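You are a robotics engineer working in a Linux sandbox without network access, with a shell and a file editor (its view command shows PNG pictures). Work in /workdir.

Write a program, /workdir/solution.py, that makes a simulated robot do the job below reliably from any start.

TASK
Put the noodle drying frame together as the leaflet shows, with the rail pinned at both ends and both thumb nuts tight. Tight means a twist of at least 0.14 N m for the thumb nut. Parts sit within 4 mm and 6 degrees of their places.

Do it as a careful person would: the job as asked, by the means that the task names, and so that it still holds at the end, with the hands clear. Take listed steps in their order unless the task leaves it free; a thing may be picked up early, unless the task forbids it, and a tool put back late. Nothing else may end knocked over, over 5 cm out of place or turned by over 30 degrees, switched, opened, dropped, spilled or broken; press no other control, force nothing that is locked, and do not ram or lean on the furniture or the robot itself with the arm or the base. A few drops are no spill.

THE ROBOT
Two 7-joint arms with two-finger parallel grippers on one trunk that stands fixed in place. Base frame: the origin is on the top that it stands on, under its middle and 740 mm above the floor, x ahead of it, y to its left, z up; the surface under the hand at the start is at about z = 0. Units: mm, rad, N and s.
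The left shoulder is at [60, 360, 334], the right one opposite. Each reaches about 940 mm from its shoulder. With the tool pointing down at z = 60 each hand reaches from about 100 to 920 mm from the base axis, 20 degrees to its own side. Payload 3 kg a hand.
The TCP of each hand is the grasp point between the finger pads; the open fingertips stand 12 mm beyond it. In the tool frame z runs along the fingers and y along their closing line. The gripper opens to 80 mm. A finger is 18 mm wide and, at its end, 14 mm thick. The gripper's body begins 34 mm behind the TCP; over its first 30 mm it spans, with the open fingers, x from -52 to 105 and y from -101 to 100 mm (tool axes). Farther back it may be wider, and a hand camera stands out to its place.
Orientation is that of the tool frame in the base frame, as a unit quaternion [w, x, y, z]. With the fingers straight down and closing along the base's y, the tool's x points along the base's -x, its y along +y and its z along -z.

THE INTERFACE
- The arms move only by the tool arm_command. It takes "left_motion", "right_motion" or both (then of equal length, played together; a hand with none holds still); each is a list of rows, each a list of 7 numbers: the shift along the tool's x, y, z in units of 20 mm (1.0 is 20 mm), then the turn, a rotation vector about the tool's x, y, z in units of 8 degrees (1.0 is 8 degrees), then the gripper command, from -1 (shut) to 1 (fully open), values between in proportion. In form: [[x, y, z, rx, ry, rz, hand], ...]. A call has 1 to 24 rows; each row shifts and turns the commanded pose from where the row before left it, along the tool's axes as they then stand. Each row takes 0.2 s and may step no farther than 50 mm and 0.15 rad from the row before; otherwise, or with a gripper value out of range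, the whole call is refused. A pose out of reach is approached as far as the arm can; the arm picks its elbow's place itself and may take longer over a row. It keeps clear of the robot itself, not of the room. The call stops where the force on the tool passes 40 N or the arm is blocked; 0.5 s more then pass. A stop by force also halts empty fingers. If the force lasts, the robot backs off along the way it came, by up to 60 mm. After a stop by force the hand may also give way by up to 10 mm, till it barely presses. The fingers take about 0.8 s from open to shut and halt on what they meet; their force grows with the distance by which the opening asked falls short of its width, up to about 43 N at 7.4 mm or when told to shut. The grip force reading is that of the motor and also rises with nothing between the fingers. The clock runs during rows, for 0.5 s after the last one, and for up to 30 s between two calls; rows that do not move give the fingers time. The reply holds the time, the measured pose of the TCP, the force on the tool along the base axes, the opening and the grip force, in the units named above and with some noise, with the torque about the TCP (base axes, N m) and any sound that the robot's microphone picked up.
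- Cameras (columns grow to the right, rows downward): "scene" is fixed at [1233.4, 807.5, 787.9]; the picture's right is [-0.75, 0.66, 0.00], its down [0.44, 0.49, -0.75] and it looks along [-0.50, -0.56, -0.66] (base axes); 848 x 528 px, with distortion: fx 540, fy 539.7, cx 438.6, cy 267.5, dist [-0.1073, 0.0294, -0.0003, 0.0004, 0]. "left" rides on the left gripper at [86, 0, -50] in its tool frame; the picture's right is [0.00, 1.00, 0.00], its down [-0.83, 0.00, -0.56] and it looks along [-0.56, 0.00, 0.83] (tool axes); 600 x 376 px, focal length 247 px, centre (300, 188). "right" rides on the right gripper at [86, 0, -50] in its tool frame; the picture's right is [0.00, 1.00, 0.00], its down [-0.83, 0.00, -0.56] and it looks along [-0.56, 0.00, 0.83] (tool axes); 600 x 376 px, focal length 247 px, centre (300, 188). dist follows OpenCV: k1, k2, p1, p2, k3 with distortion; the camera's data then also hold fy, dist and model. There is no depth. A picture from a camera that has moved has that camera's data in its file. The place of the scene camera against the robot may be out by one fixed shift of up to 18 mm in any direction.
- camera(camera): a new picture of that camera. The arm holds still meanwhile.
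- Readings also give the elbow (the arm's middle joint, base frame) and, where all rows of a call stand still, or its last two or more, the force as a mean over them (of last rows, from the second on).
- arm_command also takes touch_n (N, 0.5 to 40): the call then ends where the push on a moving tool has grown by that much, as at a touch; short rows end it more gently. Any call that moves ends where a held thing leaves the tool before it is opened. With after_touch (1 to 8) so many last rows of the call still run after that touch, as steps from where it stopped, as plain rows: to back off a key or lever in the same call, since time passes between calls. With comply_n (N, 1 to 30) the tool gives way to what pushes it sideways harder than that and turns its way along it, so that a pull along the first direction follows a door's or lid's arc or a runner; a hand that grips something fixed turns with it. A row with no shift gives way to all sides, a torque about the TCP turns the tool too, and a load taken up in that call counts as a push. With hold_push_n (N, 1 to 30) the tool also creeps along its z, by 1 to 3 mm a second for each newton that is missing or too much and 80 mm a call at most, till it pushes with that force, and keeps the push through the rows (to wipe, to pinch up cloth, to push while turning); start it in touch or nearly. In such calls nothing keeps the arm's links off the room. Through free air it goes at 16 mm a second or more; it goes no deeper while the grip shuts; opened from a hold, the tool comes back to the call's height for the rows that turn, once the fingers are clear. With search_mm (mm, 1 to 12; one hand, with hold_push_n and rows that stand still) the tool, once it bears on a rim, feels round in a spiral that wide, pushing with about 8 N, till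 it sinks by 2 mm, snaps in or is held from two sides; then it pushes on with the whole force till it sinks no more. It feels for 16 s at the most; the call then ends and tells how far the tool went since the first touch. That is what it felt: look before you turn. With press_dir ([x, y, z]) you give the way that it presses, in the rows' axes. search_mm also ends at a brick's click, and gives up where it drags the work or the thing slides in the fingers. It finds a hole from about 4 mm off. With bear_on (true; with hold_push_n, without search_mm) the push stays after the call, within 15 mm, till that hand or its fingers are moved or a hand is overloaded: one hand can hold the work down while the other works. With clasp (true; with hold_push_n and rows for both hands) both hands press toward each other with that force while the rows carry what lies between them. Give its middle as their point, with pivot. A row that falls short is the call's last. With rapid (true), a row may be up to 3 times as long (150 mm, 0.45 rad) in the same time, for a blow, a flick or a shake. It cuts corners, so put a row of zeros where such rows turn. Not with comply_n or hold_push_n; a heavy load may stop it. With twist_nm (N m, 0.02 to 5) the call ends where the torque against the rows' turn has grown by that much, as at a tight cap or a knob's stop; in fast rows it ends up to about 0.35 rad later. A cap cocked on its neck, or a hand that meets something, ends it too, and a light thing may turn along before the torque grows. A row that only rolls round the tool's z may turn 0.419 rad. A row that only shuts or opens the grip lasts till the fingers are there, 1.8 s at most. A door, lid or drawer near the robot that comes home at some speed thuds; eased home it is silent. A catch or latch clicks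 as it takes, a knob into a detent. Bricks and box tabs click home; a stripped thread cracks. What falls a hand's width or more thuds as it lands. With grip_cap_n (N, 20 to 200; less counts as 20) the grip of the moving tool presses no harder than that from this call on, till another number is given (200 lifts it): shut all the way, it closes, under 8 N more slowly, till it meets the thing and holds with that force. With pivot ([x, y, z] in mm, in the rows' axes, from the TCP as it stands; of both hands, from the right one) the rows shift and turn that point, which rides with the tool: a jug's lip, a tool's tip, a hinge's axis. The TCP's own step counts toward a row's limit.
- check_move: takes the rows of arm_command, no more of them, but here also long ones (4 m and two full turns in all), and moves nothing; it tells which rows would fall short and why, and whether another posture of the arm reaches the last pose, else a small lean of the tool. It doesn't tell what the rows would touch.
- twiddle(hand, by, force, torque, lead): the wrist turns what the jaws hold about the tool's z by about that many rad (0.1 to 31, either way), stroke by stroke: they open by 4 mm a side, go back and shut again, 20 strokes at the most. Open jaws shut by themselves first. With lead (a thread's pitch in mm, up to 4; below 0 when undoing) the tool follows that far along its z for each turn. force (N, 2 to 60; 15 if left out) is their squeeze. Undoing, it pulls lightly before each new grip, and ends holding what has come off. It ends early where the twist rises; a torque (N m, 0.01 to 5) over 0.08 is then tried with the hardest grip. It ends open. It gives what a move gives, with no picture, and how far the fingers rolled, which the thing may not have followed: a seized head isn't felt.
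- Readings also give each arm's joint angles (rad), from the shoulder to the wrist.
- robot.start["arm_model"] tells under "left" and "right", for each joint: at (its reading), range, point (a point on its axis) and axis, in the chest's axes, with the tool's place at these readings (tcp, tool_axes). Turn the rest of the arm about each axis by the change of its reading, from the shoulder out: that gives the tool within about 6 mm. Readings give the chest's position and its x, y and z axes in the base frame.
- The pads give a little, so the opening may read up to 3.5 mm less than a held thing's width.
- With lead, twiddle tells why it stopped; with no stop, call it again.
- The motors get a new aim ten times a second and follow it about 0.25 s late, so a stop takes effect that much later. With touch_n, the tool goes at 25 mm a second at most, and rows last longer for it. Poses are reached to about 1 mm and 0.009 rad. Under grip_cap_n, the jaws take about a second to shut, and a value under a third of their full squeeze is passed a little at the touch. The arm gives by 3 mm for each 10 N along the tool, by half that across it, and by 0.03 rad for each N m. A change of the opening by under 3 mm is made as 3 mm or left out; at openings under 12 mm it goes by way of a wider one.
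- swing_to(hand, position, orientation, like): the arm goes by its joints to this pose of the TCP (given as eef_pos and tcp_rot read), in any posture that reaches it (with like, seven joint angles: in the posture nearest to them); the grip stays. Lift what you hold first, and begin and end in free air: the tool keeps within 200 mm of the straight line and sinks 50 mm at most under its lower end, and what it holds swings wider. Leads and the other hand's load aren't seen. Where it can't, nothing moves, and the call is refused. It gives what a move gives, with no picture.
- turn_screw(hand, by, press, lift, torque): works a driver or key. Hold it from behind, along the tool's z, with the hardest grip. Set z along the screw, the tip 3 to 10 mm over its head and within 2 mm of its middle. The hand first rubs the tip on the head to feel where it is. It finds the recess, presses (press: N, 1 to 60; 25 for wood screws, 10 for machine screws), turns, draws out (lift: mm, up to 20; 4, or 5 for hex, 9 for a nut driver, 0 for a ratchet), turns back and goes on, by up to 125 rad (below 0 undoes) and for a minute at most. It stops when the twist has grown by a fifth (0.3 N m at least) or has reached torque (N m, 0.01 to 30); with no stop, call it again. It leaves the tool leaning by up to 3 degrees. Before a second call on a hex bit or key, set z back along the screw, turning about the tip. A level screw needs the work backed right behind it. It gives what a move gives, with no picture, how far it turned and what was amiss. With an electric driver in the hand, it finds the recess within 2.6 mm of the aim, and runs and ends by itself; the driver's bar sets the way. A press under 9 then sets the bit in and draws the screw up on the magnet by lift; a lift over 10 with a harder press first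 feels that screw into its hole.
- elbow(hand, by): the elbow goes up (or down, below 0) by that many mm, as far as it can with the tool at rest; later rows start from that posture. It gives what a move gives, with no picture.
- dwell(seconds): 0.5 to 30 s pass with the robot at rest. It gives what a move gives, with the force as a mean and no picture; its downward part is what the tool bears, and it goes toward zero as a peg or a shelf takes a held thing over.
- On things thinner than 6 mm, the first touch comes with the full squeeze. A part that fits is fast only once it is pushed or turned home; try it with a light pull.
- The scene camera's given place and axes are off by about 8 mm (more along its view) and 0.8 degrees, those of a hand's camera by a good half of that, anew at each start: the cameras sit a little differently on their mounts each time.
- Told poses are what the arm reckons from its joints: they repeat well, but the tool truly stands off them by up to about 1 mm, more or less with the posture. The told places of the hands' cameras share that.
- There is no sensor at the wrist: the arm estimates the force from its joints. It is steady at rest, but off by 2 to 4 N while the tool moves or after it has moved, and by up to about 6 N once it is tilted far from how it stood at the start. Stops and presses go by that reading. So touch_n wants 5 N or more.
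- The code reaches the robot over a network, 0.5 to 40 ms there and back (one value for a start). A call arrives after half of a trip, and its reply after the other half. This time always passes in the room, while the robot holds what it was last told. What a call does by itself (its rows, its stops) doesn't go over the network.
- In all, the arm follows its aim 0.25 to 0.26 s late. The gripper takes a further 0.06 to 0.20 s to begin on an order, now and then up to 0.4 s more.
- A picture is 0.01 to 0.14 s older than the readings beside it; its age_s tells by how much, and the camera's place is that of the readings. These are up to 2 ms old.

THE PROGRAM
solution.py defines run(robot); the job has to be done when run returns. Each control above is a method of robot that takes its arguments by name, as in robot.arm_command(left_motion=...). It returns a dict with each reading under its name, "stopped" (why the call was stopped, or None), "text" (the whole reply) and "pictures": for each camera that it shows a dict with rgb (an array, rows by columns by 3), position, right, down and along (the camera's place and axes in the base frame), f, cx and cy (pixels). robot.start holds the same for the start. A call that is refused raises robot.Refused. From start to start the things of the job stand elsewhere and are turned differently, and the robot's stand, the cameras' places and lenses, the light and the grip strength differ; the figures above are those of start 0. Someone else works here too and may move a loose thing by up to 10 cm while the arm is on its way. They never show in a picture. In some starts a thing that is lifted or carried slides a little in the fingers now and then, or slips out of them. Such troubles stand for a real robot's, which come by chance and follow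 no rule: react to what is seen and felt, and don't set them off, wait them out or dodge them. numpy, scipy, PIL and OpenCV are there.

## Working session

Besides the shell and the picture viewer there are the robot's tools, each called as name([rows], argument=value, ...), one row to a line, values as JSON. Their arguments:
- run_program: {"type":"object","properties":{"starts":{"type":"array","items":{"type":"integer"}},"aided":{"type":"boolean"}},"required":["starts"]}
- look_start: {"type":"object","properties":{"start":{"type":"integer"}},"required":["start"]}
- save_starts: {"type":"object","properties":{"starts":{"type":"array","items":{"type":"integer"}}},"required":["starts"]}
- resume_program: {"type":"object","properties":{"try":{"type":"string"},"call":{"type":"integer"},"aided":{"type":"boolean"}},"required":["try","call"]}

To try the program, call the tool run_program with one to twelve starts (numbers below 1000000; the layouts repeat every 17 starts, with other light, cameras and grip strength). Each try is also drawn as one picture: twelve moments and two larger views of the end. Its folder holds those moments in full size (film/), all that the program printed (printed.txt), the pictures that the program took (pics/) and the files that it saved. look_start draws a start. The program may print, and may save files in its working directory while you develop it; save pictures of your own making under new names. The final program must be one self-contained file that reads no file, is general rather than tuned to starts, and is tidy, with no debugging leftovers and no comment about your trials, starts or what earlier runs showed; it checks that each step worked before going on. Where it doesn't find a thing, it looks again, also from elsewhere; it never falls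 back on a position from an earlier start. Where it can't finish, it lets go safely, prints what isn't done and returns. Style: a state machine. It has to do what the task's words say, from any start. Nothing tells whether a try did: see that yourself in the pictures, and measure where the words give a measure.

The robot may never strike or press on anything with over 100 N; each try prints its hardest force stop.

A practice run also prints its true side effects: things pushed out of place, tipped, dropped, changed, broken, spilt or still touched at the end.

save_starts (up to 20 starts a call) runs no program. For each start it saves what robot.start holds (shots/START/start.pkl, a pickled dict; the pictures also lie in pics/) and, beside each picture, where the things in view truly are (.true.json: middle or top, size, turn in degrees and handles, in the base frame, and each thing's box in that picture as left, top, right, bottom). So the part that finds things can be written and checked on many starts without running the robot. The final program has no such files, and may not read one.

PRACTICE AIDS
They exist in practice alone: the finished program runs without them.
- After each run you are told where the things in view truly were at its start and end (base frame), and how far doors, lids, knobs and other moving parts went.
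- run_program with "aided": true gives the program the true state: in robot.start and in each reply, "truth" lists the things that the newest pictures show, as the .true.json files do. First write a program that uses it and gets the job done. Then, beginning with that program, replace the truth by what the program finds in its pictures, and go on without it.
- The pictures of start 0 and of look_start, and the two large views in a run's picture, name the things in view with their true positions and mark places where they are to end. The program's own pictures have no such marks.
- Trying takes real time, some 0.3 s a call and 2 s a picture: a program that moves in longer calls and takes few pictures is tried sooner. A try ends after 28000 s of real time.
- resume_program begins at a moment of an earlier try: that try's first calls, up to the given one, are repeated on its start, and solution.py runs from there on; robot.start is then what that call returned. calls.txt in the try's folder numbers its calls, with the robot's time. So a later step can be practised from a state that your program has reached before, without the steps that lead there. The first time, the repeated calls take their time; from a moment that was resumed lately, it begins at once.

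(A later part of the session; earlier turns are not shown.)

```bash
cd /workdir && cat src/f_hands.py src/g_cell.py
```

```text
# ----------------------------------------------------------------------------
# The hands: readings and moves
# ----------------------------------------------------------------------------

class Trouble(Exception):
    """A step did not work out."""


def tool_turn(yaw, tilt):
    """The tool pointing down, tilted about its closing line and turned about the
    vertical. With a tilt above 0 the camera swings down and looks flatter."""
    return turn(Z, yaw) @ turn(Y, -tilt) @ DOWN


def between(waypoints, step, degrees):
    """Poses that lead through the waypoints by steps no larger than these."""
    poses = [waypoints[0]]
    for a, b in zip(waypoints, waypoints[1:]):
        distance, angle = apart(a, b)
        count = max(1, int(np.ceil(max(distance / step, angle / degrees))))
        poses += [blend(a, b, (k + 1) / count) for k in range(count)]
    return poses


class Hand:
    def __init__(self, robot, name, report):
        self.robot, self.name, self.report = robot, name, report
        self.arm = Arm(robot.start, name)
        self.read(robot.start)
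        self.aim = self.pose                # the commanded pose
        self.opening = self.gap             # the commanded opening
        self.told_mount = inverse(self.pose) @ camera_pose(robot.start["pictures"][name])
        self.mount = Node(self.told_mount, name)
        self.side = 1 if name == "left" else -1
        self.load, self.held_width, self.parked = None, 0.0, False

    def read(self, reply):
        def reading(key):
            return np.array(reply[f"{self.name}_{key}"], float)

        self.pose = pose(Rotation.from_quat(np.roll(reading("tcp_rot"), -1)).as_matrix(), reading("eef_pos"))
        self.joints, self.force, self.moment = reading("joint angles"), reading("ft_force"), reading("moment")
        self.gap = float(reading("finger_gap"))

    def call(self, control, **arguments):
        reply = getattr(self.robot, control)(**arguments)
        self.report(reply)
        distance, angle = apart(self.aim, self.pose)
        if reply["stopped"] or distance > 6 or angle > 3:
            self.aim = self.pose
        if self.load and self.gap < self.held_width - 5:
            raise Trouble(f"the {self.load.kind} has slipped out of the fingers")
        return reply

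    def load_bulk(self):
        return self.load.shape.hull.moved(self.load.local) if self.load else Boxes()

    def hand_bulk(self):
        return self.arm.hand_bulk(self.gap, self.load_bulk())

    def bulk(self):
        return self.arm.bulk(self.joints, self.hand_bulk())

    def glide(self, *targets, step=30.0, rest=0, **options):
        """Straight moves of the tool through the targets; tells why they stopped, if they did."""
        poses = between([self.aim, *targets], step, min(step / 5 + 1, 7.5))
        poses += poses[-1:] * rest
        for first in range(0, len(poses) - 1, 24):
            chunk = poses[first:first + 25]
            moves = [inverse(a) @ b for a, b in zip(chunk, chunk[1:])]
            rows = [np.r_[m[:3, 3] / 20, np.degrees(spin_of(m)) / 8, self.opening / 40 - 1].tolist() for m in moves]
            self.aim = chunk[-1]
            stopped = self.call("arm_command", **{f"{self.name}_motion": rows}, **options)["stopped"]
            if stopped:
                return stopped
        return None

    def set_fingers(self, opening):
        self.opening = float(np.clip(opening, 0, OPEN))
        self.glide(self.aim, rest=1)

    def swing(self, joints, target=None):
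        """One move by the joints, cut into legs where the tool would stray or sink or it is refused."""
        track = self.arm.forward(np.linspace(self.joints, joints, 17))[:, :3, 3]
        stray = np.linalg.norm(track - np.linspace(track[0], track[-1], 17), axis=1).max()
        if stray < 150 and track[:, 2].min() > track[[0, -1], 2].min() - 35:
            before, self.aim = self.aim, self.arm.forward(joints) if target is None else target
            orientation = np.roll(Rotation.from_matrix(self.aim[:3, :3]).as_quat(), 1)
            try:
                stopped = self.call("swing_to", hand=self.name, position=self.aim[:3, 3].tolist(),
                                    orientation=orientation.tolist(), like=np.asarray(joints).tolist())["stopped"]
            except self.robot.Refused as refusal:
                self.aim = before
                if np.abs(joints - self.joints).max() < 0.3:
                    raise Trouble(f"the {self.name} arm would not swing: {refusal}") from None
            else:
                if stopped or np.abs(joints - self.joints).max() > 0.5:
                    raise Trouble(f"the {self.name} arm did not get there: {stopped or 'it took another posture'}")
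                return
        self.swing((self.joints + joints) / 2)
        self.swing(joints, target)
# ----------------------------------------------------------------------------
# The workplace: what stands where, looking at it and moving among it
# ----------------------------------------------------------------------------

KIT = {"block": 1, "upright": 2, "rail": 1, "arm": 2, "rod": 6, "pin": 2, "nut": 2}
REACH = ((150, 980), (-800, 900))    # the part of the table that is searched
TABLE = Boxes.spanning(((-900, 1600), both(1600), (-200, 0)))
BEHIND = Boxes.spanning(((-900, 120), both(190), (0, 1100)), ((-900, -60), both(1600), (0, 220)))


def slab(height):
    """Stands for all things on the table up to a height, till they are found."""
    return Boxes.spanning(((170, 1600), both(1600), (0, height)))


def slanted(azimuth, slant):
    """A direction that is slanted from straight down toward an azimuth."""
    return carry(tool_turn(azimuth, slant), Z)


class Workplace:
    def __init__(self, robot):
        self.robot = robot
        self.hands = {name: Hand(robot, name, self.read) for name in HANDS}
        self.scene_mount = Node(camera_pose(robot.start["pictures"]["scene"]))
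        self.table_colours = {}
        self.parts, self.plank = [], None
        self.last_seen = None               # where a thing was that has gone missing
        self.unseen = slab(270)
        self.bare_table = np.zeros(ground(REACH, 4).shape[:2], bool)

    def read(self, reply):
        for hand in self.hands.values():
            hand.read(reply)

    def other(self, hand):
        return next(h for h in self.hands.values() if h is not hand)

    def tools(self):
        return {name: Node(hand.pose) for name, hand in self.hands.items()}

    def loose(self, kind=None):
        return [p for p in self.parts if p.parent is None and p.kind in KIT and kind in (None, p.kind)]

    def missing(self, kind):
        return KIT[kind] - sum(p.kind == kind for p in self.parts)

    # -- moving about

    def obstacles(self, ignoring=()):
        """Everything that stands still: the table, the back of the robot and what is not held."""
        standing = [p for p in self.parts if p not in ignoring and not isinstance(p.parent, str)]
        return Boxes.joined([TABLE, BEHIND, self.unseen] + [p.shape.hull.moved(p.world()) for p in standing])

    def obstacles_for(self, hand):
        other = self.other(hand)
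        return Boxes.joined([self.obstacles(), other.bulk().grown(8), other.arm.base])

    def travel(self, hand, joints, target):
        """Takes an arm through free air to a posture."""
        hand.parked = False
        for _ in range(4):
            path = hand.arm.path(hand.joints, joints, hand.hand_bulk(), self.obstacles_for(hand))
            if path is None:
                break
            for waypoint in path[1:-1]:
                hand.swing(waypoint)
                if np.abs(hand.joints - waypoint).max() > 0.1:
                    break
            else:
                return hand.swing(joints, target)
        raise Trouble(f"no clear way for the {hand.name} arm")

    def go_to_best(self, hand, targets, costs, margin=20):
        """Takes the tool to the cheapest of the poses that it can hold with this much room."""
        targets, obstacles = np.array(targets), self.obstacles_for(hand)
        room = hand.hand_bulk().moved(targets).gaps(obstacles, margin + 15).min(1)
        costs = np.where(room >= margin, np.array(costs) + (margin + 15 - room) / 30, np.inf)
        order = [k for k in np.argsort(costs) if np.isfinite(costs[k])]
        for first in range(0, len(order), 48):
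            batch = order[first:first + 48]
            strain, joints = hand.arm.postures(targets[batch, None], obstacles, hand.joints, 8)
            best = np.argmin(strain + costs[batch])
            if np.isfinite(strain[best]):
                return self.travel(hand, joints[best, 0], targets[batch[best]])
        raise Trouble(f"no room for the {hand.name} hand")

    def park(self, hand):
        if not hand.parked:
            targets = [shift(330, hand.side * 720, 380) @ tool_turn(yaw, 0) for yaw in range(0, 360, 45)]
            self.go_to_best(hand, targets, np.zeros(len(targets)))
            hand.parked = True

    # -- looking

    def picture(self, camera):
        picture = self.robot.camera(camera=camera)["pictures"][camera]
        mount, bulk = self.scene_mount, []
        for name, hand in self.hands.items():
            if name == camera:
                hand.pose, mount = camera_pose(picture) @ inverse(hand.told_mount), hand.mount
            else:
                bulk += [hand.arm.link_bulk(hand.joints).grown(-6), hand.arm.palm.moved(hand.pose), hand.arm.base]
            bulk.append(fingers(hand.gap).grown(1.5).moved(hand.pose))
        view = View(picture, mount, self.tools(), Boxes.joined(bulk))
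        colour = table_colour(view)
        if colour is not None:
            self.table_colours[camera] = colour
        view.table_colour = self.table_colours.get(camera, next(iter(self.table_colours.values()), np.zeros(3)))
        return view

    def view_of(self, hand, point, directions, distance, cost=lambda tool: 0.0):
        """A picture of a point from a hand's camera, along one of the directions."""
        targets = [shift(point) @ aligned(-Z, direction) @ turn(Z, roll) @ DOWN @ shift(0, 0, -distance)
                   @ inverse(hand.mount.local) for direction in directions for roll in range(0, 360, 30)]
        self.go_to_best(hand, targets, [cost(tool) for tool in targets])
        return self.picture(hand.name)

    def view_from_above(self, hand, point, distance):
        directions = [-Z] + [slanted(azimuth, slant) for slant in (20, 40) for azimuth in range(0, 360, 45)]
        return self.view_of(hand, point, directions, distance,
                            lambda tool: angle_between((tool @ hand.mount.local)[:3, 2], -Z) / 10)

    def survey(self):
        """Looks the table over, corrects the cameras and finds the things."""
        for hand in self.hands.values():
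            hand.glide(shift(0, 0, max(0, 380 - hand.pose[2, 3])) @ hand.pose, step=45)
        views = []
        for hand in self.hands.values():
            self.park(self.other(hand))
            views += [self.view_from_above(hand, (600, hand.side * y, 0), 430) for y in (170, 500)]
        leaflet = Part("leaflet", leaflet_guess(views, ((100, 800), both(600))))
        planks = [p for view in views for p in find("plank", [view], [leaflet], REACH, leeway=ROUGH)]
        if not planks:
            raise Trouble("the plank is not in view")
        seen = max(planks, key=lambda p: p.score).local
        plank = Part("plank", shift(*seen[:2, 3], 0) @ turn(Z, heading(seen[:3, 0]) % 180))
        self.parts, self.unseen = [leaflet], slab(60)
        close = []
        for hand in reversed(self.hands.values()):
            self.park(self.other(hand))
            for _ in range(3):
                turns = [v.tools[hand.name].local for v in views + close if v.mount is hand.mount]
                close.append(self.view_of(hand, plank.local[:3, 3], [slanted(a, 28) for a in range(0, 360, 45)], 270,
                                          lambda tool: sum(max(0, 80 - apart(tool, t)[1]) for t in turns) / 15))
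            if hand.side < 0:
                self.park(hand)
                views.append(self.picture("scene"))
        agreeing = calibrate(views + close, plank, [leaflet])
        if any(sum(v.mount is hand.mount for v in agreeing) < 2 for hand in self.hands.values()):
            raise Trouble("the cameras do not agree about the plank")
        fit(views + close, [leaflet], {leaflet: FLAT}, [plank], (10, 6, 3, 1.5))
        self.parts, self.plank = [leaflet, plank], plank
        for kind in KIT:
            self.parts += find(kind, views, self.parts, REACH, KIT[kind], RESTS[kind][:2 if kind == "pin" else 1])
        things = self.parts[1:]
        fit(views + close, things, {**dict.fromkeys(things, FLAT), **camera_leeway(views + close)}, self.parts)
        for view in views:
            self.bare_table |= sample(colour_map(view, "table"), view.project(ground(REACH, 4))) > 0.5
        self.unseen = Boxes()

    def check_loose(self, views, near=None):
        """Follows up the loose things that the views show and forgets those that are gone."""
        gone = []
        for part in self.loose():
            if near is not None and length(part.local[:2, 3] - near[:2]) > 330:
                continue
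            if colour_fit(views, part, self.parts)[1] > 0.45:
                before = part.local
                if merit(views, part, self.parts, (2, 2, 0.3, 0.1, 0.1, 1.5)) < 0.5:
                    gone.append(part)
                part.local = before
        for part in gone:
            self.forget(part)
        return gone

    def forget(self, part):
        self.last_seen = part.world(self.tools())[:3, 3]
        self.parts.remove(part)

    def find_missing(self, views, region=REACH):
        for kind in KIT:
            if self.missing(kind):
                self.parts += find(kind, views, self.parts, region, self.missing(kind))
        return not any(self.missing(kind) for kind in KIT if kind != "block")

    def seek(self):
        """Looks for the missing things, from over where one was last seen and then from elsewhere."""
        spots = [(750, 170), (600, -170), (600, 500), (600, -500), (350, 500), (350, -500), (750, -100)]
        if self.last_seen is not None:
            x, y, _ = self.last_seen
            spots = [(x, y), (x - 130, y - 130), (x - 130, y + 130)] + spots
        self.unseen = slab(60)
        for x, y in spots:
            hand = self.hands["left" if y > 0 else "right"]
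            try:
                self.park(self.other(hand))
                views = [self.view_from_above(hand, (min(x, 800), y, 0), 350), self.picture("scene")]
            except Trouble:
                continue
            self.check_loose(views)
            if self.find_missing(views):
                break
        self.unseen, self.last_seen = Boxes(), None
```

```bash
cd /workdir && cat src/h_picking.py src/j_job.py
```

```text
# ----------------------------------------------------------------------------
# Choosing a grip and picking a part up
# ----------------------------------------------------------------------------

def handling(**values):
    return SimpleNamespace(**values)


ANY_WAY_ROUND = [turn(Z, a) for a in range(0, 360, 15)]
END_FOR_END = [pose(), turn(Z, 180)]

def grips(stations, tilts):
    return [(station, tilt) for station in stations for tilt in tilts]


# centre and axis: where and along what the part is gripped; grips: how far from there, and
# with what tilt, the best first; reaching: more grips, good enough to move it nearer;
# bite: how far the fingertips reach below the centre; slack: opening over its width
HANDLING = {
    "upright": handling(centre=(0, 0, 55), axis=Z, bite=6, slack=(14, 8), symmetry=END_FOR_END,
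                        grips=grips([0], (20, 15, 10, 0)), reaching=grips((0, 40), (0, -20, -40))),
    "rail": handling(centre=(0, 0, 0), axis=X, bite=8, slack=(14, 8),
                     symmetry=END_FOR_END + [turn(X, 180), turn(Y, 180)],
                     grips=grips([12 - RAIL_END], (25, 20, 15)), reaching=grips((0, 60), (0, -25))),
    "arm": handling(centre=(0, 0, 11), axis=Y, bite=8, slack=(14, 8), symmetry=END_FOR_END,
                    grips=grips([0], (0, -12, 12, -24, 24)), reaching=grips((47, 77), (0, -25, -40))),
    "pin": handling(centre=(0, 0, 10), axis=Z, bite=6, slack=(14, 8), symmetry=ANY_WAY_ROUND,
                    grips=[(8.5, -60), (9.5, -52), (8.5, -67), (-5, 20), (-5, 10)], reaching=grips([0], (0, -30, -45))),
    "nut": handling(centre=(0, 0, 8), axis=Z, bite=4, slack=(14, 8), symmetry=ANY_WAY_ROUND,
                    grips=[(0, 0)], reaching=grips([0], (-15, 15, -25, -35, -45))),
    "rod": handling(centre=(0, 0, 0), axis=X, bite=5, slack=(12,), symmetry=END_FOR_END,
                    grips=grips((0, 30, 60), (0, -15, 15, -30)), reaching=grips([100], (0, -30))),
}
HOVER = 45.0
RETREAT = 40.0


def fingertip_depth(tilt):
    """How far the lowest corner of the fingers stands under the TCP."""
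    return 12 * np.cos(np.radians(tilt)) + 9 * abs(np.sin(np.radians(tilt)))


def width_of(part, grip):
    """The part's width between the fingers of a tool whose pose is given in the part's axes."""
    if part.kind in ("pin", "nut", "rod"):
        return {"pin": 18.0, "nut": 24.8, "rod": 12.0}[part.kind]
    return float(np.ptp(carry(inverse(grip), corners(part.shape.hull).reshape(-1, 3))[:, 1]))


def grip_groups(part, choices):
    """Groups of equivalent tool poses on a resting part, each with its cost."""
    h, T = HANDLING[part.kind], part.world()
    centre, axis = carry(T, h.centre), T[:3, :3] @ h.axis
    standing = abs(axis[2]) > 0.7
    yaws = [heading(T[:3, 0]) + np.arange(0, 360, 15)] if standing else [[heading(axis)], [heading(-axis)]]
    for (k, (station, tilt)), group in itertools.product(enumerate(choices), yaws):
        height = max(centre[2] - h.bite, 2.5) + fingertip_depth(tilt)
        yield 0.3 * k, [shift(*centre[:2], height) @ turn(Z, yaw) @ shift(station, 0, 0)
                        @ tool_turn(0, tilt) for yaw in group]


def best_route(hand, routes, opening, obstacles, near=None):
    """Of the routes of the tool, the one that the arm follows best: cost, index, first posture."""
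    routes = np.array(routes)
    bulk = hand.arm.hand_bulk(opening).moved(routes)
    gaps = bulk.gaps(obstacles, 8)
    costs = np.where(gaps.min((1, 2)) > 0.8, (8 - gaps[..., :len(hand.arm.palm)].min((1, 2))) / 8, np.inf)
    usable = np.flatnonzero(np.isfinite(costs))
    if not len(usable):
        return np.inf, None, None
    strain, joints = hand.arm.postures(routes[usable], obstacles, near)
    best = np.argmin(strain + costs[usable])
    return strain[best] + costs[usable[best]], usable[best], joints[best, 0]


def tool_routes(part, grip, paths):
    """The tool's routes that take a part so gripped along one of the paths, any way round."""
    routes = [[T @ S @ grip for T in path] for path in paths for S in HANDLING[part.kind].symmetry]
    return [route + [route[-1] @ shift(0, 0, -RETREAT)] for route in routes]


def pick_options(place, part, choices):
    """Yields the ways in which a hand can take a resting part."""
    obstacles = place.obstacles(ignoring=[part])
    own = part.shape.hull.moved(part.world())
    for hand, (cost, tools) in itertools.product(place.hands.values(), list(grip_groups(part, choices))):
        width = width_of(part, inverse(part.world()) @ tools[0])
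        if hand.arm.palm.moved(tools[0]).gaps(own).min() < 0.5:
            continue
        routes = [[shift(0, 0, rise) @ tool for rise in (HOVER + 10, 25, 12, 0)] for tool in tools]
        for k, slack in enumerate(HANDLING[part.kind].slack):
            strain, best, joints = best_route(hand, routes, width + slack, obstacles, hand.joints)
            if np.isfinite(strain):
                yield SimpleNamespace(cost=cost + strain + k, hand=hand, part=part, width=width, opening=width + slack,
                                      grip=inverse(part.world()) @ tools[best], joints=joints, rest=None)
                break


def best_option(place, options, paths):
    """Of the ways to take a part, the best from which the hand can go on along one of the paths."""
    best = None
    for option in sorted(options, key=lambda o: o.cost):
        if best is None or option.cost < best.cost:
            routes = tool_routes(option.part, option.grip, paths)
            cost = option.cost + best_route(option.hand, routes, option.width + 5, place.obstacles([option.part]))[0]
            if np.isfinite(cost) and (best is None or cost < best.cost):
                best = SimpleNamespace(**{**vars(option), "cost": cost})
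    return best


def plan_pick(place, part, paths):
    return best_option(place, pick_options(place, part, HANDLING[part.kind].grips), paths)


IN_HAND = (0.5, 0.3, 0.5, 0.25, 0.3, 0.25)      # leeway of a held part, in the tool's axes
SLID = (3, 0.4, 3, 0.4, 4, 0.4)                 # the same once it has slid


def between_pads(part, local):
    """A held part's pose once the pads have squared and centred it."""
    h = HANDLING[part.kind]
    if part.kind in ("pin", "nut", "rod"):
        axis = local[:3, :3] @ h.axis
        square = aligned(axis, axis * (1, 0, 1))
    else:
        across = local[:3, np.abs(local[1, :3]).argmax()]
        square = aligned(across, Y * np.sign(across[1]))
    local = square @ local
    return shift(0, -carry(local, h.centre)[1], 0) @ local


def pick_up(place, plan):
    """Takes a part as planned, after a close look at it, and lifts it."""
    hand, part = plan.hand, plan.part
    place.park(place.other(hand))
    hand.set_fingers(OPEN)
    place.travel(hand, plan.joints, shift(0, 0, HOVER + 10) @ part.world() @ plan.grip)
    views = [place.picture(hand.name), place.picture("scene")]
    search(views[:1], part, place.parts, (4, 4, 0, 0, 0, 0))
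    fit(views[:1], [part], {part: (3, 3, 0.7, 0.1, 0.1, 2)}, place.parts)
    if place.check_loose(views, part.local[:3, 3]):
        raise Trouble("something has been moved")
    tool = part.world() @ plan.grip
    hand.opening = plan.opening
    hand.glide(shift(0, 0, HOVER) @ tool, rest=3)
    if hand.glide(shift(0, 0, 18) @ tool, tool, step=9, rest=1):
        raise Trouble(f"the hand met something over the {part.kind}")
    hand.set_fingers(0)
    if abs(hand.gap - plan.width + 1.5) > 3.5:
        hand.set_fingers(plan.opening)
        hand.glide(shift(0, 0, HOVER) @ hand.aim)
        raise Trouble(f"the fingers missed the {part.kind}")
    part.attach(hand.name, between_pads(part, inverse(hand.pose) @ part.local))
    hand.load, hand.held_width = part, hand.gap
    hand.glide(shift(0, 0, 10) @ hand.aim, shift(0, 0, HOVER + 10) @ hand.aim, step=15)


def check_grip(place, hand, views):
    """Finds how the held part sits in the fingers, also where it has slid."""
    part = hand.load
    first = fit(views, [part], {part: IN_HAND}, place.parts)
    if first.share[part] < 0.85:
        slid = Part(part.kind, part.anchor, hand.name)
        others = [p for p in place.parts if p is not part]
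        search(views, slid, others, (14, 0, 14, 0, 20, 0))
        if fit(views, [slid], {slid: SLID}, others).amount[slid] > 1.15 * first.amount[part] + 2:
            print('SLID',six(part.local),six(slid.local),file=LOG)
            part.attach(hand.name, slid.local)


def let_go(hand, slack):
    """Opens the fingers a little and draws the hand back."""
    part, hand.load = hand.load, None
    hand.set_fingers(max(hand.gap, width_of(part, inverse(part.local))) + slack)
    hand.glide(hand.aim @ shift(0, 0, -15), hand.aim @ shift(0, 0, -RETREAT), step=12)


def bring(place, hand, paths):
    """Carries the held part to the start of the best path; tells which one that is and
    relabels the part so that it follows the path as it stands."""
    part = hand.load
    symmetry = HANDLING[part.kind].symmetry
    routes = tool_routes(part, inverse(part.local), paths)
    cost, best, joints = best_route(hand, routes, hand.gap + 5, place.obstacles_for(hand), hand.joints)
    if not np.isfinite(cost):
        raise Trouble(f"the {part.kind} cannot be brought to its place as it is held")
    part.attach(hand.name, part.local @ inverse(symmetry[best % len(symmetry)]))
    place.travel(hand, joints, routes[best][0])
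    return best // len(symmetry)


def set_down_path(rest):
    return [shift(0, 0, rise) @ rest for rise in (HOVER, 20, 0)]


def spare_rests(place, part):
    """Poses in which a part would rest on bare table with room round it, the handiest first."""
    rest = RESTS[part.kind][1 if part.kind == "rod" else 0]
    inner = cv2.erode(cv2.dilate(place.bare_table.astype(np.uint8), np.ones((11, 11))), np.ones((35, 35)))
    spots = ground(REACH, 4)[::9, ::9][inner[::9, ::9] > 0]
    yaws = (0,) if part.kind in ("pin", "nut") else range(0, 360 if part.kind == "upright" else 180, 45)
    rests = np.array([shift(spot) @ turn(Z, yaw) @ rest for spot in spots for yaw in yaws])
    others = Boxes.joined([p.shape.hull.moved(p.world()) for p in place.parts if p is not part and p.parent not in HANDS])
    room = part.shape.hull.moved(rests).gaps(others, 110).min(1)
    stretch = np.min([np.linalg.norm(rests[:, :2, 3] - h.arm.points[0, :2], axis=1) for h in place.hands.values()], 0)
    way = np.linalg.norm(rests[:, :2, 3] - part.world(place.tools())[:2, 3], axis=1)
    chosen = []
    for k in np.argsort(way / 3 + 2 * np.maximum(np.abs(stretch - 570) - 110, 0) - 2 * room):
        outline = carry(rests[k], corners(part.shape.hull).reshape(-1, 3))[:, :2]
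        if (room[k] > 35 and sample(inner, (outline - np.array(REACH)[:, 0]) / 4).all()
                and not any(distance < 70 and angle < 20 for distance, angle in (apart(rests[k], T) for T in chosen))):
            chosen.append(rests[k])
            if len(chosen) == 24:
                break
    return chosen


def plan_relay(place, part, paths, future=None):
    """A way to move a part to a spot from which it can be taken along one of the
    paths, once things stand as they do in the future workplace."""
    h, future = HANDLING[part.kind], copy.copy(future or place)
    options = list(pick_options(place, part, h.grips + h.reaching))
    others = [p for p in future.parts if p is not part]
    for rest in spare_rests(place, part) if options else ():
        future.parts = others + [Part(part.kind, rest)]
        plan = best_option(place, options, [set_down_path(rest)])
        if plan and plan_pick(future, future.parts[-1], paths):
            plan.rest = rest
            return plan
    return None


def set_down(place, hand, rests):
    """Puts the held part down on the table in one of the poses."""
    part = hand.load
    rest = rests[bring(place, hand, [set_down_path(T) for T in rests])]
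    check_grip(place, hand, [place.picture(hand.name)])
    tool = rest @ inverse(part.local)
    stopped = hand.glide(shift(0, 0, 8) @ tool, step=12)
    stopped = stopped or hand.glide(shift(0, 0, -1) @ tool, step=3, touch_n=6, rest=1)
    if stopped and hand.pose[2, 3] > tool[2, 3] + 4:
        hand.glide(shift(0, 0, HOVER) @ tool, step=12)
        raise Trouble(f"something is in the way where the {part.kind} was to be put down")
    let_go(hand, 12)
    part.attach(None, rest)
# ----------------------------------------------------------------------------
# The job as a state machine: each state does one step and returns the next state
# ----------------------------------------------------------------------------

class Job:
    PATIENCE = 6        # troubles in a row after which the job is given up

    def __init__(self, robot):
        self.place = Workplace(robot)
        self.slots, self.slot, self.plan = [], None, None
        self.troubles, self.fetches = 0, 0

    def run(self, state):
        while state:
            try:
                print('STATE',state.__name__,file=LOG)
                state = state()
            except Trouble as trouble:
                print(f"Trouble: {trouble}.")
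                print('TROUBLE',trouble,file=LOG)
                self.troubles += 1
                state = self.recover if self.troubles <= self.PATIENCE else None

    def empty(self):
        return [slot for slot in self.slots if not slot.part]

    def survey(self):
        self.place.survey()
        self.slots = frame_slots(self.place.plank)
        return self.choose

    def choose(self):
        place, empty = self.place, self.empty()
        if not empty:
            return self.inspect
        if place.last_seen is not None or any(place.missing(slot.kind) for slot in empty):
            place.seek()
        self.plan = empty == self.slots and self.fetches < 6 and plan_fetching(place)
        if self.plan:
            self.fetches += 1
        else:
            self.plan, self.slot = plan_step(place, [slot for slot in empty if slot.kind == empty[0].kind])
        print('PLAN',self.plan.part.kind,self.plan.hand.name,round(self.plan.cost,2),self.plan.part.local[:3,3],six(self.plan.grip),self.plan.rest is not None and self.plan.rest[:3,3],'cpu',round(_time.process_time(),1),file=LOG)
        return self.pick

    def pick(self):
        pick_up(self.place, self.plan)
        return self.join if self.plan.rest is None else self.relay

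    def relay(self):
        set_down(self.place, self.plan.hand, [self.plan.rest])
        return self.choose

    def join(self):
        place, hand = self.place, self.plan.hand
        check_grip(place, hand, [place.picture(hand.name)])
        if self.slot.kind == "rail":
            thread_rail(place, hand, self.slot)
        else:
            lower_into(place, hand, self.slot)
            (screw_on if self.slot.kind == "nut" else seat)(place, hand, self.slot)
        self.troubles = 0
        return self.choose

    def recover(self):
        place = self.place
        if not self.slots:
            return self.survey
        for hand in place.hands.values():
            if hand.load and hand.gap < 3:
                place.forget(hand.load)
                hand.load = None
                hand.glide(hand.aim @ shift(0, 0, -RETREAT), step=12)
            elif hand.load:
                hand.held_width = hand.gap
                set_down(place, hand, spare_rests(place, hand.load))
        return self.choose

    def inspect(self):
        inspect_frame(self.place, [slot for slot in self.slots if slot.part])
        return self.finish

    def finish(self):
        for hand in self.place.hands.values():
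            self.place.park(hand)
        print("The frame is together.")


def run(robot):
    job = Job(robot)
    job.run(job.survey)
```

```bash
cd /workdir && cat src/i_joining.py
```

```text
# ----------------------------------------------------------------------------
# Putting parts into the frame
# ----------------------------------------------------------------------------

# Leeway of the plank on the table and of each part in its place
PLAY = {
    "plank": (1.5, 1.5, 0.7, 0.05, 0.05, 0.4),
    "upright": (0.4, 0.4, 0.4, 1, 1, 1),
    "rail": (1.5, 0.8, 0.5, 1, 0.3, 0.3),
    "pin": (0.5, 0.5, 0.5, 1, 1, 0.1),
    "arm": (0.4, 0.4, 0.4, 1, 1, 1.2),
    "nut": (0.3, 0.3, 1, 0.5, 0.5, 0.1),
    "rod": (2, 1.5, 1, 0.1, 0.4, 0.5),
}

# Heights over the seat at which the part is looked at (hover), starts to go in (depth) and
# stops (end); peek: how far it is held aside at first to show its place; corner: the corner
# that goes in first, leaning by lean degrees, dip deep and aside by lead, before it is slid
# home and set straight
ENTRIES = {
    "upright": handling(hover=41, depth=TENON, end=0, peek=5, corner=(8, 15, -TENON), lean=8, dip=2.2, lead=-1.3),
    "arm": handling(hover=50, depth=20, end=0, peek=45, corner=(8.5, 10.5, 0), lean=11, dip=1.8, lead=1.3),
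    "pin": handling(hover=42, depth=30, end=0, peek=20, corner=None),
    "nut": handling(hover=27, depth=15, end=6, peek=0, corner=None),
    "rod": handling(hover=34, depth=10, end=0, peek=0, corner=None),
}
NUDGES = ((0, 0), (0, 0), (0, -1), (0, 1), (1, 0), (-1, 0))     # aims of one try after another
PITCH = 1.0              # of the studs' thread
TIGHT = 0.22             # N m, the twist that the nuts are tightened with
RAIL_SHORT = 22.0        # how far short of its place the rail's first stroke ends


class Slot:
    """A place in the frame: on which other place's part it sits, and where."""

    def __init__(self, kind, host, offset):
        self.kind, self.host, self.offset, self.part = kind, host, offset, None

    def seat(self):
        return self.host.part.world() @ self.offset

    def fill(self, part, offset=pose()):
        self.part = part
        part.attach(self.host.part, self.offset @ offset)


def frame_slots(plank):
    """The places in the leaflet's order."""
    base = SimpleNamespace(part=plank)
    uprights = [Slot("upright", base, shift(side * POST_X, 0, PLANK_TOP)) for side in both(1)]
    rail = Slot("rail", base, shift(0, 0, PLANK_TOP + WINDOW))
    height = PLANK_TOP + SHOULDER + NOTCH_FLOOR + ROD_RADIUS
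    return (uprights + [rail] + [Slot("pin", rail, shift(side * PIN_X, 0, 8)) for side in both(1)]
            + [Slot("arm", host, shift(0, 0, SHOULDER)) for host in uprights]
            + [Slot("nut", host, shift(0, 0, SHOULDER + ARM_TOP)) for host in uprights]
            + [Slot("rod", base, shift(0, y, height)) for y in NOTCHES])


def levelled(T):
    return shift(*T[:2, 3], 0) @ turn(Z, heading(T[:3, 0]))


def measure_frame(place, views, hand=None, wider=None):
    """Fits the frame as far as it is built, and what the hand holds, to the views."""
    plank = place.plank
    built = [p for p in place.parts if isinstance(p.parent, Part)]
    for part in built:
        if part.kind in ("rail", "rod"):
            part.anchor = part.anchor @ shift((inverse(part.anchor) @ part.local)[0, 3], 0, 0)
    free = {**{p: PLAY[p.kind] for p in [plank] + built}, **(wider or {})}
    if hand and hand.load:
        free[hand.load] = IN_HAND
    parts = list(free)
    free.update({v.tools[v.mount.parent]: (1, 1, 1, 0.15, 0.15, 0.15) for v in views
                 if v.mount.parent and not (hand and v.mount is hand.mount)})
    plank.local = levelled(plank.local)
    before = {node: node.local for node in free}
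    result = fit(views, parts, free, place.parts)
    if result.share[plank] < 0.85:
        fitted = {node: node.local for node in free}
        for node in free:
            node.local = before[node]
        search(views, plank, place.parts, (24, 24, 0, 0, 0, 6))
        second = fit(views, parts, free, place.parts)
        if sum(second.amount.values()) > 1.1 * sum(result.amount.values()):
            print('FRAME MOVED',six(before[plank]),six(plank.local),file=LOG)
            return second
        for node in free:
            node.local = fitted[node]
    return result


def entry_paths(kind):
    """The ways in, as poses of the part relative to its seat: from where it is looked
    at, over the rim, and on till it sits."""
    e, paths = ENTRIES[kind], []
    for sx, sy in itertools.product(both(1), both(1)) if e.corner else ((1, 1), (-1, 1)):
        start = [shift(-sx * e.peek, 0, e.hover), shift(0, 0, e.hover)]
        if not e.corner:
            paths.append(start + [shift(0, 0, e.depth + 3), shift(0, 0, e.depth - 5), shift(0, 0, e.end)])
            continue

        def leaning(share, aside, height):
            lean = pose(spin(np.radians(e.lean * share) * np.array([-sy, sx, 0])))
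            return shift(sx * aside, sy * aside, e.depth + height) @ about(np.multiply(e.corner, (sx, sy, 1)), lean)

        home = -np.sign(e.lead)
        paths.append(start + [leaning(1, e.lead, 4), leaning(1, e.lead, -e.dip), leaning(1, home * 1.3, -e.dip),
                              leaning(0.5, home * 1.3, -e.dip - 1), leaning(0, home * 1.2, -e.dip - 3),
                              leaning(0, home, -e.dip - 7), shift(sx * home * 0.7, sy * home * 0.7, 0)])
    return paths


def paths_to(slot):
    if slot.kind == "rail":
        stroke = np.linspace(-RAIL_END - POST_X - 45, -RAIL_SHORT, 8)
        return [[slot.seat() @ S @ shift(x, 0, 0) for x in stroke] for S in END_FOR_END]
    return [[slot.seat() @ T for T in path] for path in entry_paths(slot.kind)]


def foresee(place, kind):
    """The workplace as it will be when a kind of part is due, and that kind's slots."""
    future, slots = copy.copy(place), frame_slots(place.plank)
    earlier = list(itertools.takewhile(lambda slot: slot.kind != kind, slots))
    for slot in earlier:
        slot.fill(Part(slot.kind, pose()))
    future.parts = [p for p in place.parts if all(p.kind != s.kind for s in earlier)] + [s.part for s in earlier]
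    return future, [slot for slot in slots if slot.kind == kind]


def plan_fetching(place):
    """A way to move nearer, before the frame is in the way, a part that would be out of reach."""
    for kind in ("nut", "pin", "arm"):
        future, slots = foresee(place, kind)
        paths = [path for slot in slots for path in paths_to(slot)]
        for part in place.loose(kind):
            plan = not plan_pick(future, part, paths) and plan_relay(place, part, paths, future)
            if plan:
                return plan
    return None


def plan_step(place, slots):
    """The best way to fill one of the slots, else to bring a part nearer for that."""
    for planner, slot in itertools.product((plan_pick, plan_relay), slots):
        plans = [plan for part in place.loose(slot.kind) if (plan := planner(place, part, paths_to(slot)))]
        if plans:
            return min(plans, key=lambda plan: plan.cost), slot
    raise Trouble(f"no {slots[0].kind} can be taken to its place")


def lower_into(place, hand, slot):
    """Brings the held part to its slot and sets it in from above."""
    part, entry = hand.load, ENTRIES[slot.kind]
    path = entry_paths(slot.kind)[bring(place, hand, paths_to(slot))]

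    def tools(poses):
        return [slot.seat() @ T @ inverse(part.local) for T in poses]

    def height():
        return (inverse(slot.seat()) @ hand.pose @ part.local)[2, 3]

    for attempt in range(4):
        views = [place.picture(hand.name)]
        check_grip(place, hand, views)
        if slot.host.part.kind == "upright":
            search(views, slot.host.part, place.parts, (0, 0, 0, 1.5, 2, 0))
        r=measure_frame(place, views, hand)
        print('  aim',{p.kind:round(float(s),2) for p,s in r.share.items()},'inhand',six(part.local),'seat',six(slot.seat()),'host',six(slot.host.part.local),file=LOG)
        hand.glide(*tools(path[1:3]), step=10, rest=1)
        force = hand.force
        stopped = hand.glide(*tools(path[3:-1]), step=1.6, touch_n=16)
        print('entered',slot.kind,bool(stopped),(inverse(slot.seat()) @ hand.pose @ part.local)[:3,3].round(1),hand.force-force,file=LOG)
        if not stopped and height() < path[-2][2, 3] + 1.5:
            hand.glide(shift(0, 0, -0.8) @ tools(path[-1:])[0], step=4, touch_n=10)
            print('home',(inverse(slot.seat()) @ hand.pose @ part.local)[:3,3].round(1),hand.force-force,file=LOG)
            if height() < entry.end + 2.5:
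                return
        hand.glide(shift(0, 0, entry.hover - height()) @ hand.aim, *tools(path[:1]), step=8)
    raise Trouble(f"the {slot.kind} does not go in")


def seat(place, hand, slot):
    """Lets go of a part that is in its slot and checks that it sits there."""
    part = hand.load
    let_go(hand, 5 if slot.kind == "rod" else 10)
    slot.fill(part)
    hand.set_fingers(OPEN)
    views = [place.picture(hand.name), place.picture("scene")]
    result = measure_frame(place, views, hand, {part: np.add(PLAY[part.kind], (0, 0, 2, 0, 0, 0))})
    print('seated',part.kind,six(inverse(slot.offset)@part.local),{p.kind:round(s,2) for p,s in result.share.items()},six(place.plank.local),file=LOG)


def screw_on(place, hand, slot):
    """Turns the held nut, which is on its stud, down till it is tight."""
    nut = hand.load
    grip, height = inverse(nut.local), (inverse(slot.seat()) @ hand.pose @ nut.local)[2, 3]
    roll = heading((inverse(slot.seat()) @ hand.pose @ inverse(DOWN))[:3, 0])
    hand.load, stops = None, 0
    slot.fill(nut, shift(0, 0, height))
    for _ in range(10):
        reply = hand.call("twiddle", hand=hand.name, by=4 * np.pi, lead=PITCH, torque=TIGHT)
        hand.aim, hand.opening = hand.pose, hand.gap
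        rolled = reply.get("fingers rolled", 0.0)
        slot.fill(nut, shift(0, 0, max(0, height - PITCH * rolled / (2 * np.pi))))
        r=measure_frame(place, [place.picture(hand.name)], hand)
        height = (inverse(slot.offset) @ nut.local)[2, 3]
        print('  screwed',rolled,round(height,2),{p.kind:round(float(s),2) for p,s in r.share.items()},truths(place.robot,'nut'),file=LOG)
        stops = stops + 1 if reply["stopped"] and (not stops or rolled < 1) else 0
        if stops >= 2 and height < 1.5:
            hand.glide(shift(0, 0, RETREAT) @ hand.aim, step=12)
            return
        hand.glide(slot.seat() @ shift(0, 0, max(height, 0) + grip[2, 3]) @ tool_turn(roll, 0), step=3, rest=1)
    raise Trouble("the nut does not get tight")


def thread_rail(place, hand, slot):
    """Slides the held rail through both windows while the other hand watches from the far end."""
    part, watcher = hand.load, place.other(hand)
    way = END_FOR_END[bring(place, hand, paths_to(slot))]
    line = slot.seat() @ way
    place.unseen = part.shape.hull.moved(line)
    place.view_of(watcher, line[:3, 3], [slanted(heading(-line[:3, 0]) + aside, slant)
                                         for aside in (-55, -35, 35, 55) for slant in (75, 60)], 300)
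    place.unseen = Boxes()

    def look():
        views = [place.picture(camera) for camera in (hand.name, watcher.name, "scene")]
        check_grip(place, hand, views)
        r=measure_frame(place, views, hand)
        print('  look',{p.kind:round(float(s),2) for p,s in r.share.items()},'rail',six(inverse(slot.seat()@way)@hand.pose@part.local@shift(RAIL_END,0,0)),'inhand',six(part.local),'plank',six(place.plank.local),file=LOG)
        return carry(inverse(slot.seat() @ way) @ hand.pose @ part.local, RAIL_END * X)

    def move_tip(*tip):
        return hand.glide(slot.seat() @ way @ shift(np.array(tip) - RAIL_END * X) @ inverse(part.local), step=8, rest=1)

    def slides_to(*tip):
        """Moves the tip on; tells whether the frame stayed where it was."""
        before = place.plank.local
        stopped = move_tip(*tip)
        look()
        return not stopped and length((place.plank.local - before)[:2, 3]) < 2.5

    def passes(face):
        for aside in NUDGES:
            aim = np.array(aside) * 1.5
            for _ in range(3):
                slides_to(face - 20, *aim)
                move_tip(face - 6, *aim)
                if length(look()[1:] - aim) < 1.1:
                    break
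            if slides_to(face + 11, *aim):
                return True
        return False

    look()
    if not (passes(-POST_X - 8) and all(slides_to(x, 0, 0) or slides_to(x + 5, 0, 0) for x in (-70, -20, 35))
            and passes(POST_X - 8)):
        move_tip(-POST_X - 45, 0, 0)
        raise Trouble("the rail does not go through the windows")
    move_tip(RAIL_END - RAIL_SHORT, 0, 0)
    grip = shift(-RAIL_END - 5, 0, inverse(part.local)[2, 3]) @ pose(inverse(part.local)[:3, :3])
    let_go(hand, 14)
    slot.fill(part, way @ shift(-RAIL_SHORT, 0, 0))
    for _ in range(5):
        views = [place.picture(camera) for camera in (hand.name, watcher.name, "scene")]
        search(views, part, place.parts, (6, 0, 0, 0, 0, 0))
        r=measure_frame(place, views, hand)
        short = -(inverse(slot.offset @ way) @ part.local)[0, 3]
        print('  centre',short,{p.kind:round(float(s),2) for p,s in r.share.items()},six(part.local),[six(p.local) for p in place.parts if p.kind=='upright'],truths(place.robot,'frame'),file=LOG)
        if abs(short - 1) < 1.2:
            return
        tool = slot.seat() @ way @ shift(-short, 0, 0) @ grip
        hand.glide(tool @ shift(0, 0, -RETREAT), tool, step=9, rest=1)
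        hand.set_fingers(0)
        hand.glide(shift((short - 1) * line[:3, 0]) @ tool, step=4, rest=1)
        hand.set_fingers(34)
        hand.glide(hand.aim @ shift(0, 0, -RETREAT), step=12)
        part.local = part.local @ shift(short - 1, 0, 0)
    raise Trouble("the rail does not stay in the middle")


# ----------------------------------------------------------------------------
# Checking the frame
# ----------------------------------------------------------------------------

def look_at_frame(place):
    """Pictures of the frame from over both of its ends and from the scene camera."""
    frame, views = place.plank.local, []
    for side in both(1):
        outward = side * frame[:3, 0]
        directions = [slanted(heading(-outward) + aside, slant) for aside in (-40, 0, 40) for slant in (25, 40)]
        for hand in sorted(place.hands.values(), key=lambda h: (h.parked, -h.side * outward[1])):
            try:
                place.park(place.other(hand))
                views.append(place.view_of(hand, carry(frame, (side * 40, 0, 170)), directions, 300))
                break
            except Trouble:
                continue
    return views + [place.picture("scene")]


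def inspect_frame(place, slots):
    """Measures the frame afresh and tells which of its parts are not there."""
    views = look_at_frame(place)
    for slot in slots:
        if slot.kind == "rod":
            search(views, slot.part, place.parts, (16, 0, 0, 0, 0, 0))
    result = measure_frame(place, views)
    for slot in slots:
        print('  inspect',slot.kind,six(inverse(slot.offset)@slot.part.local),round(result.share[slot.part],2),round(result.amount[slot.part]),np.round(colour_fit(views,slot.part,place.parts),2),file=LOG)
    print('  plank',six(place.plank.local),result.share[place.plank],file=LOG)
    return []
```

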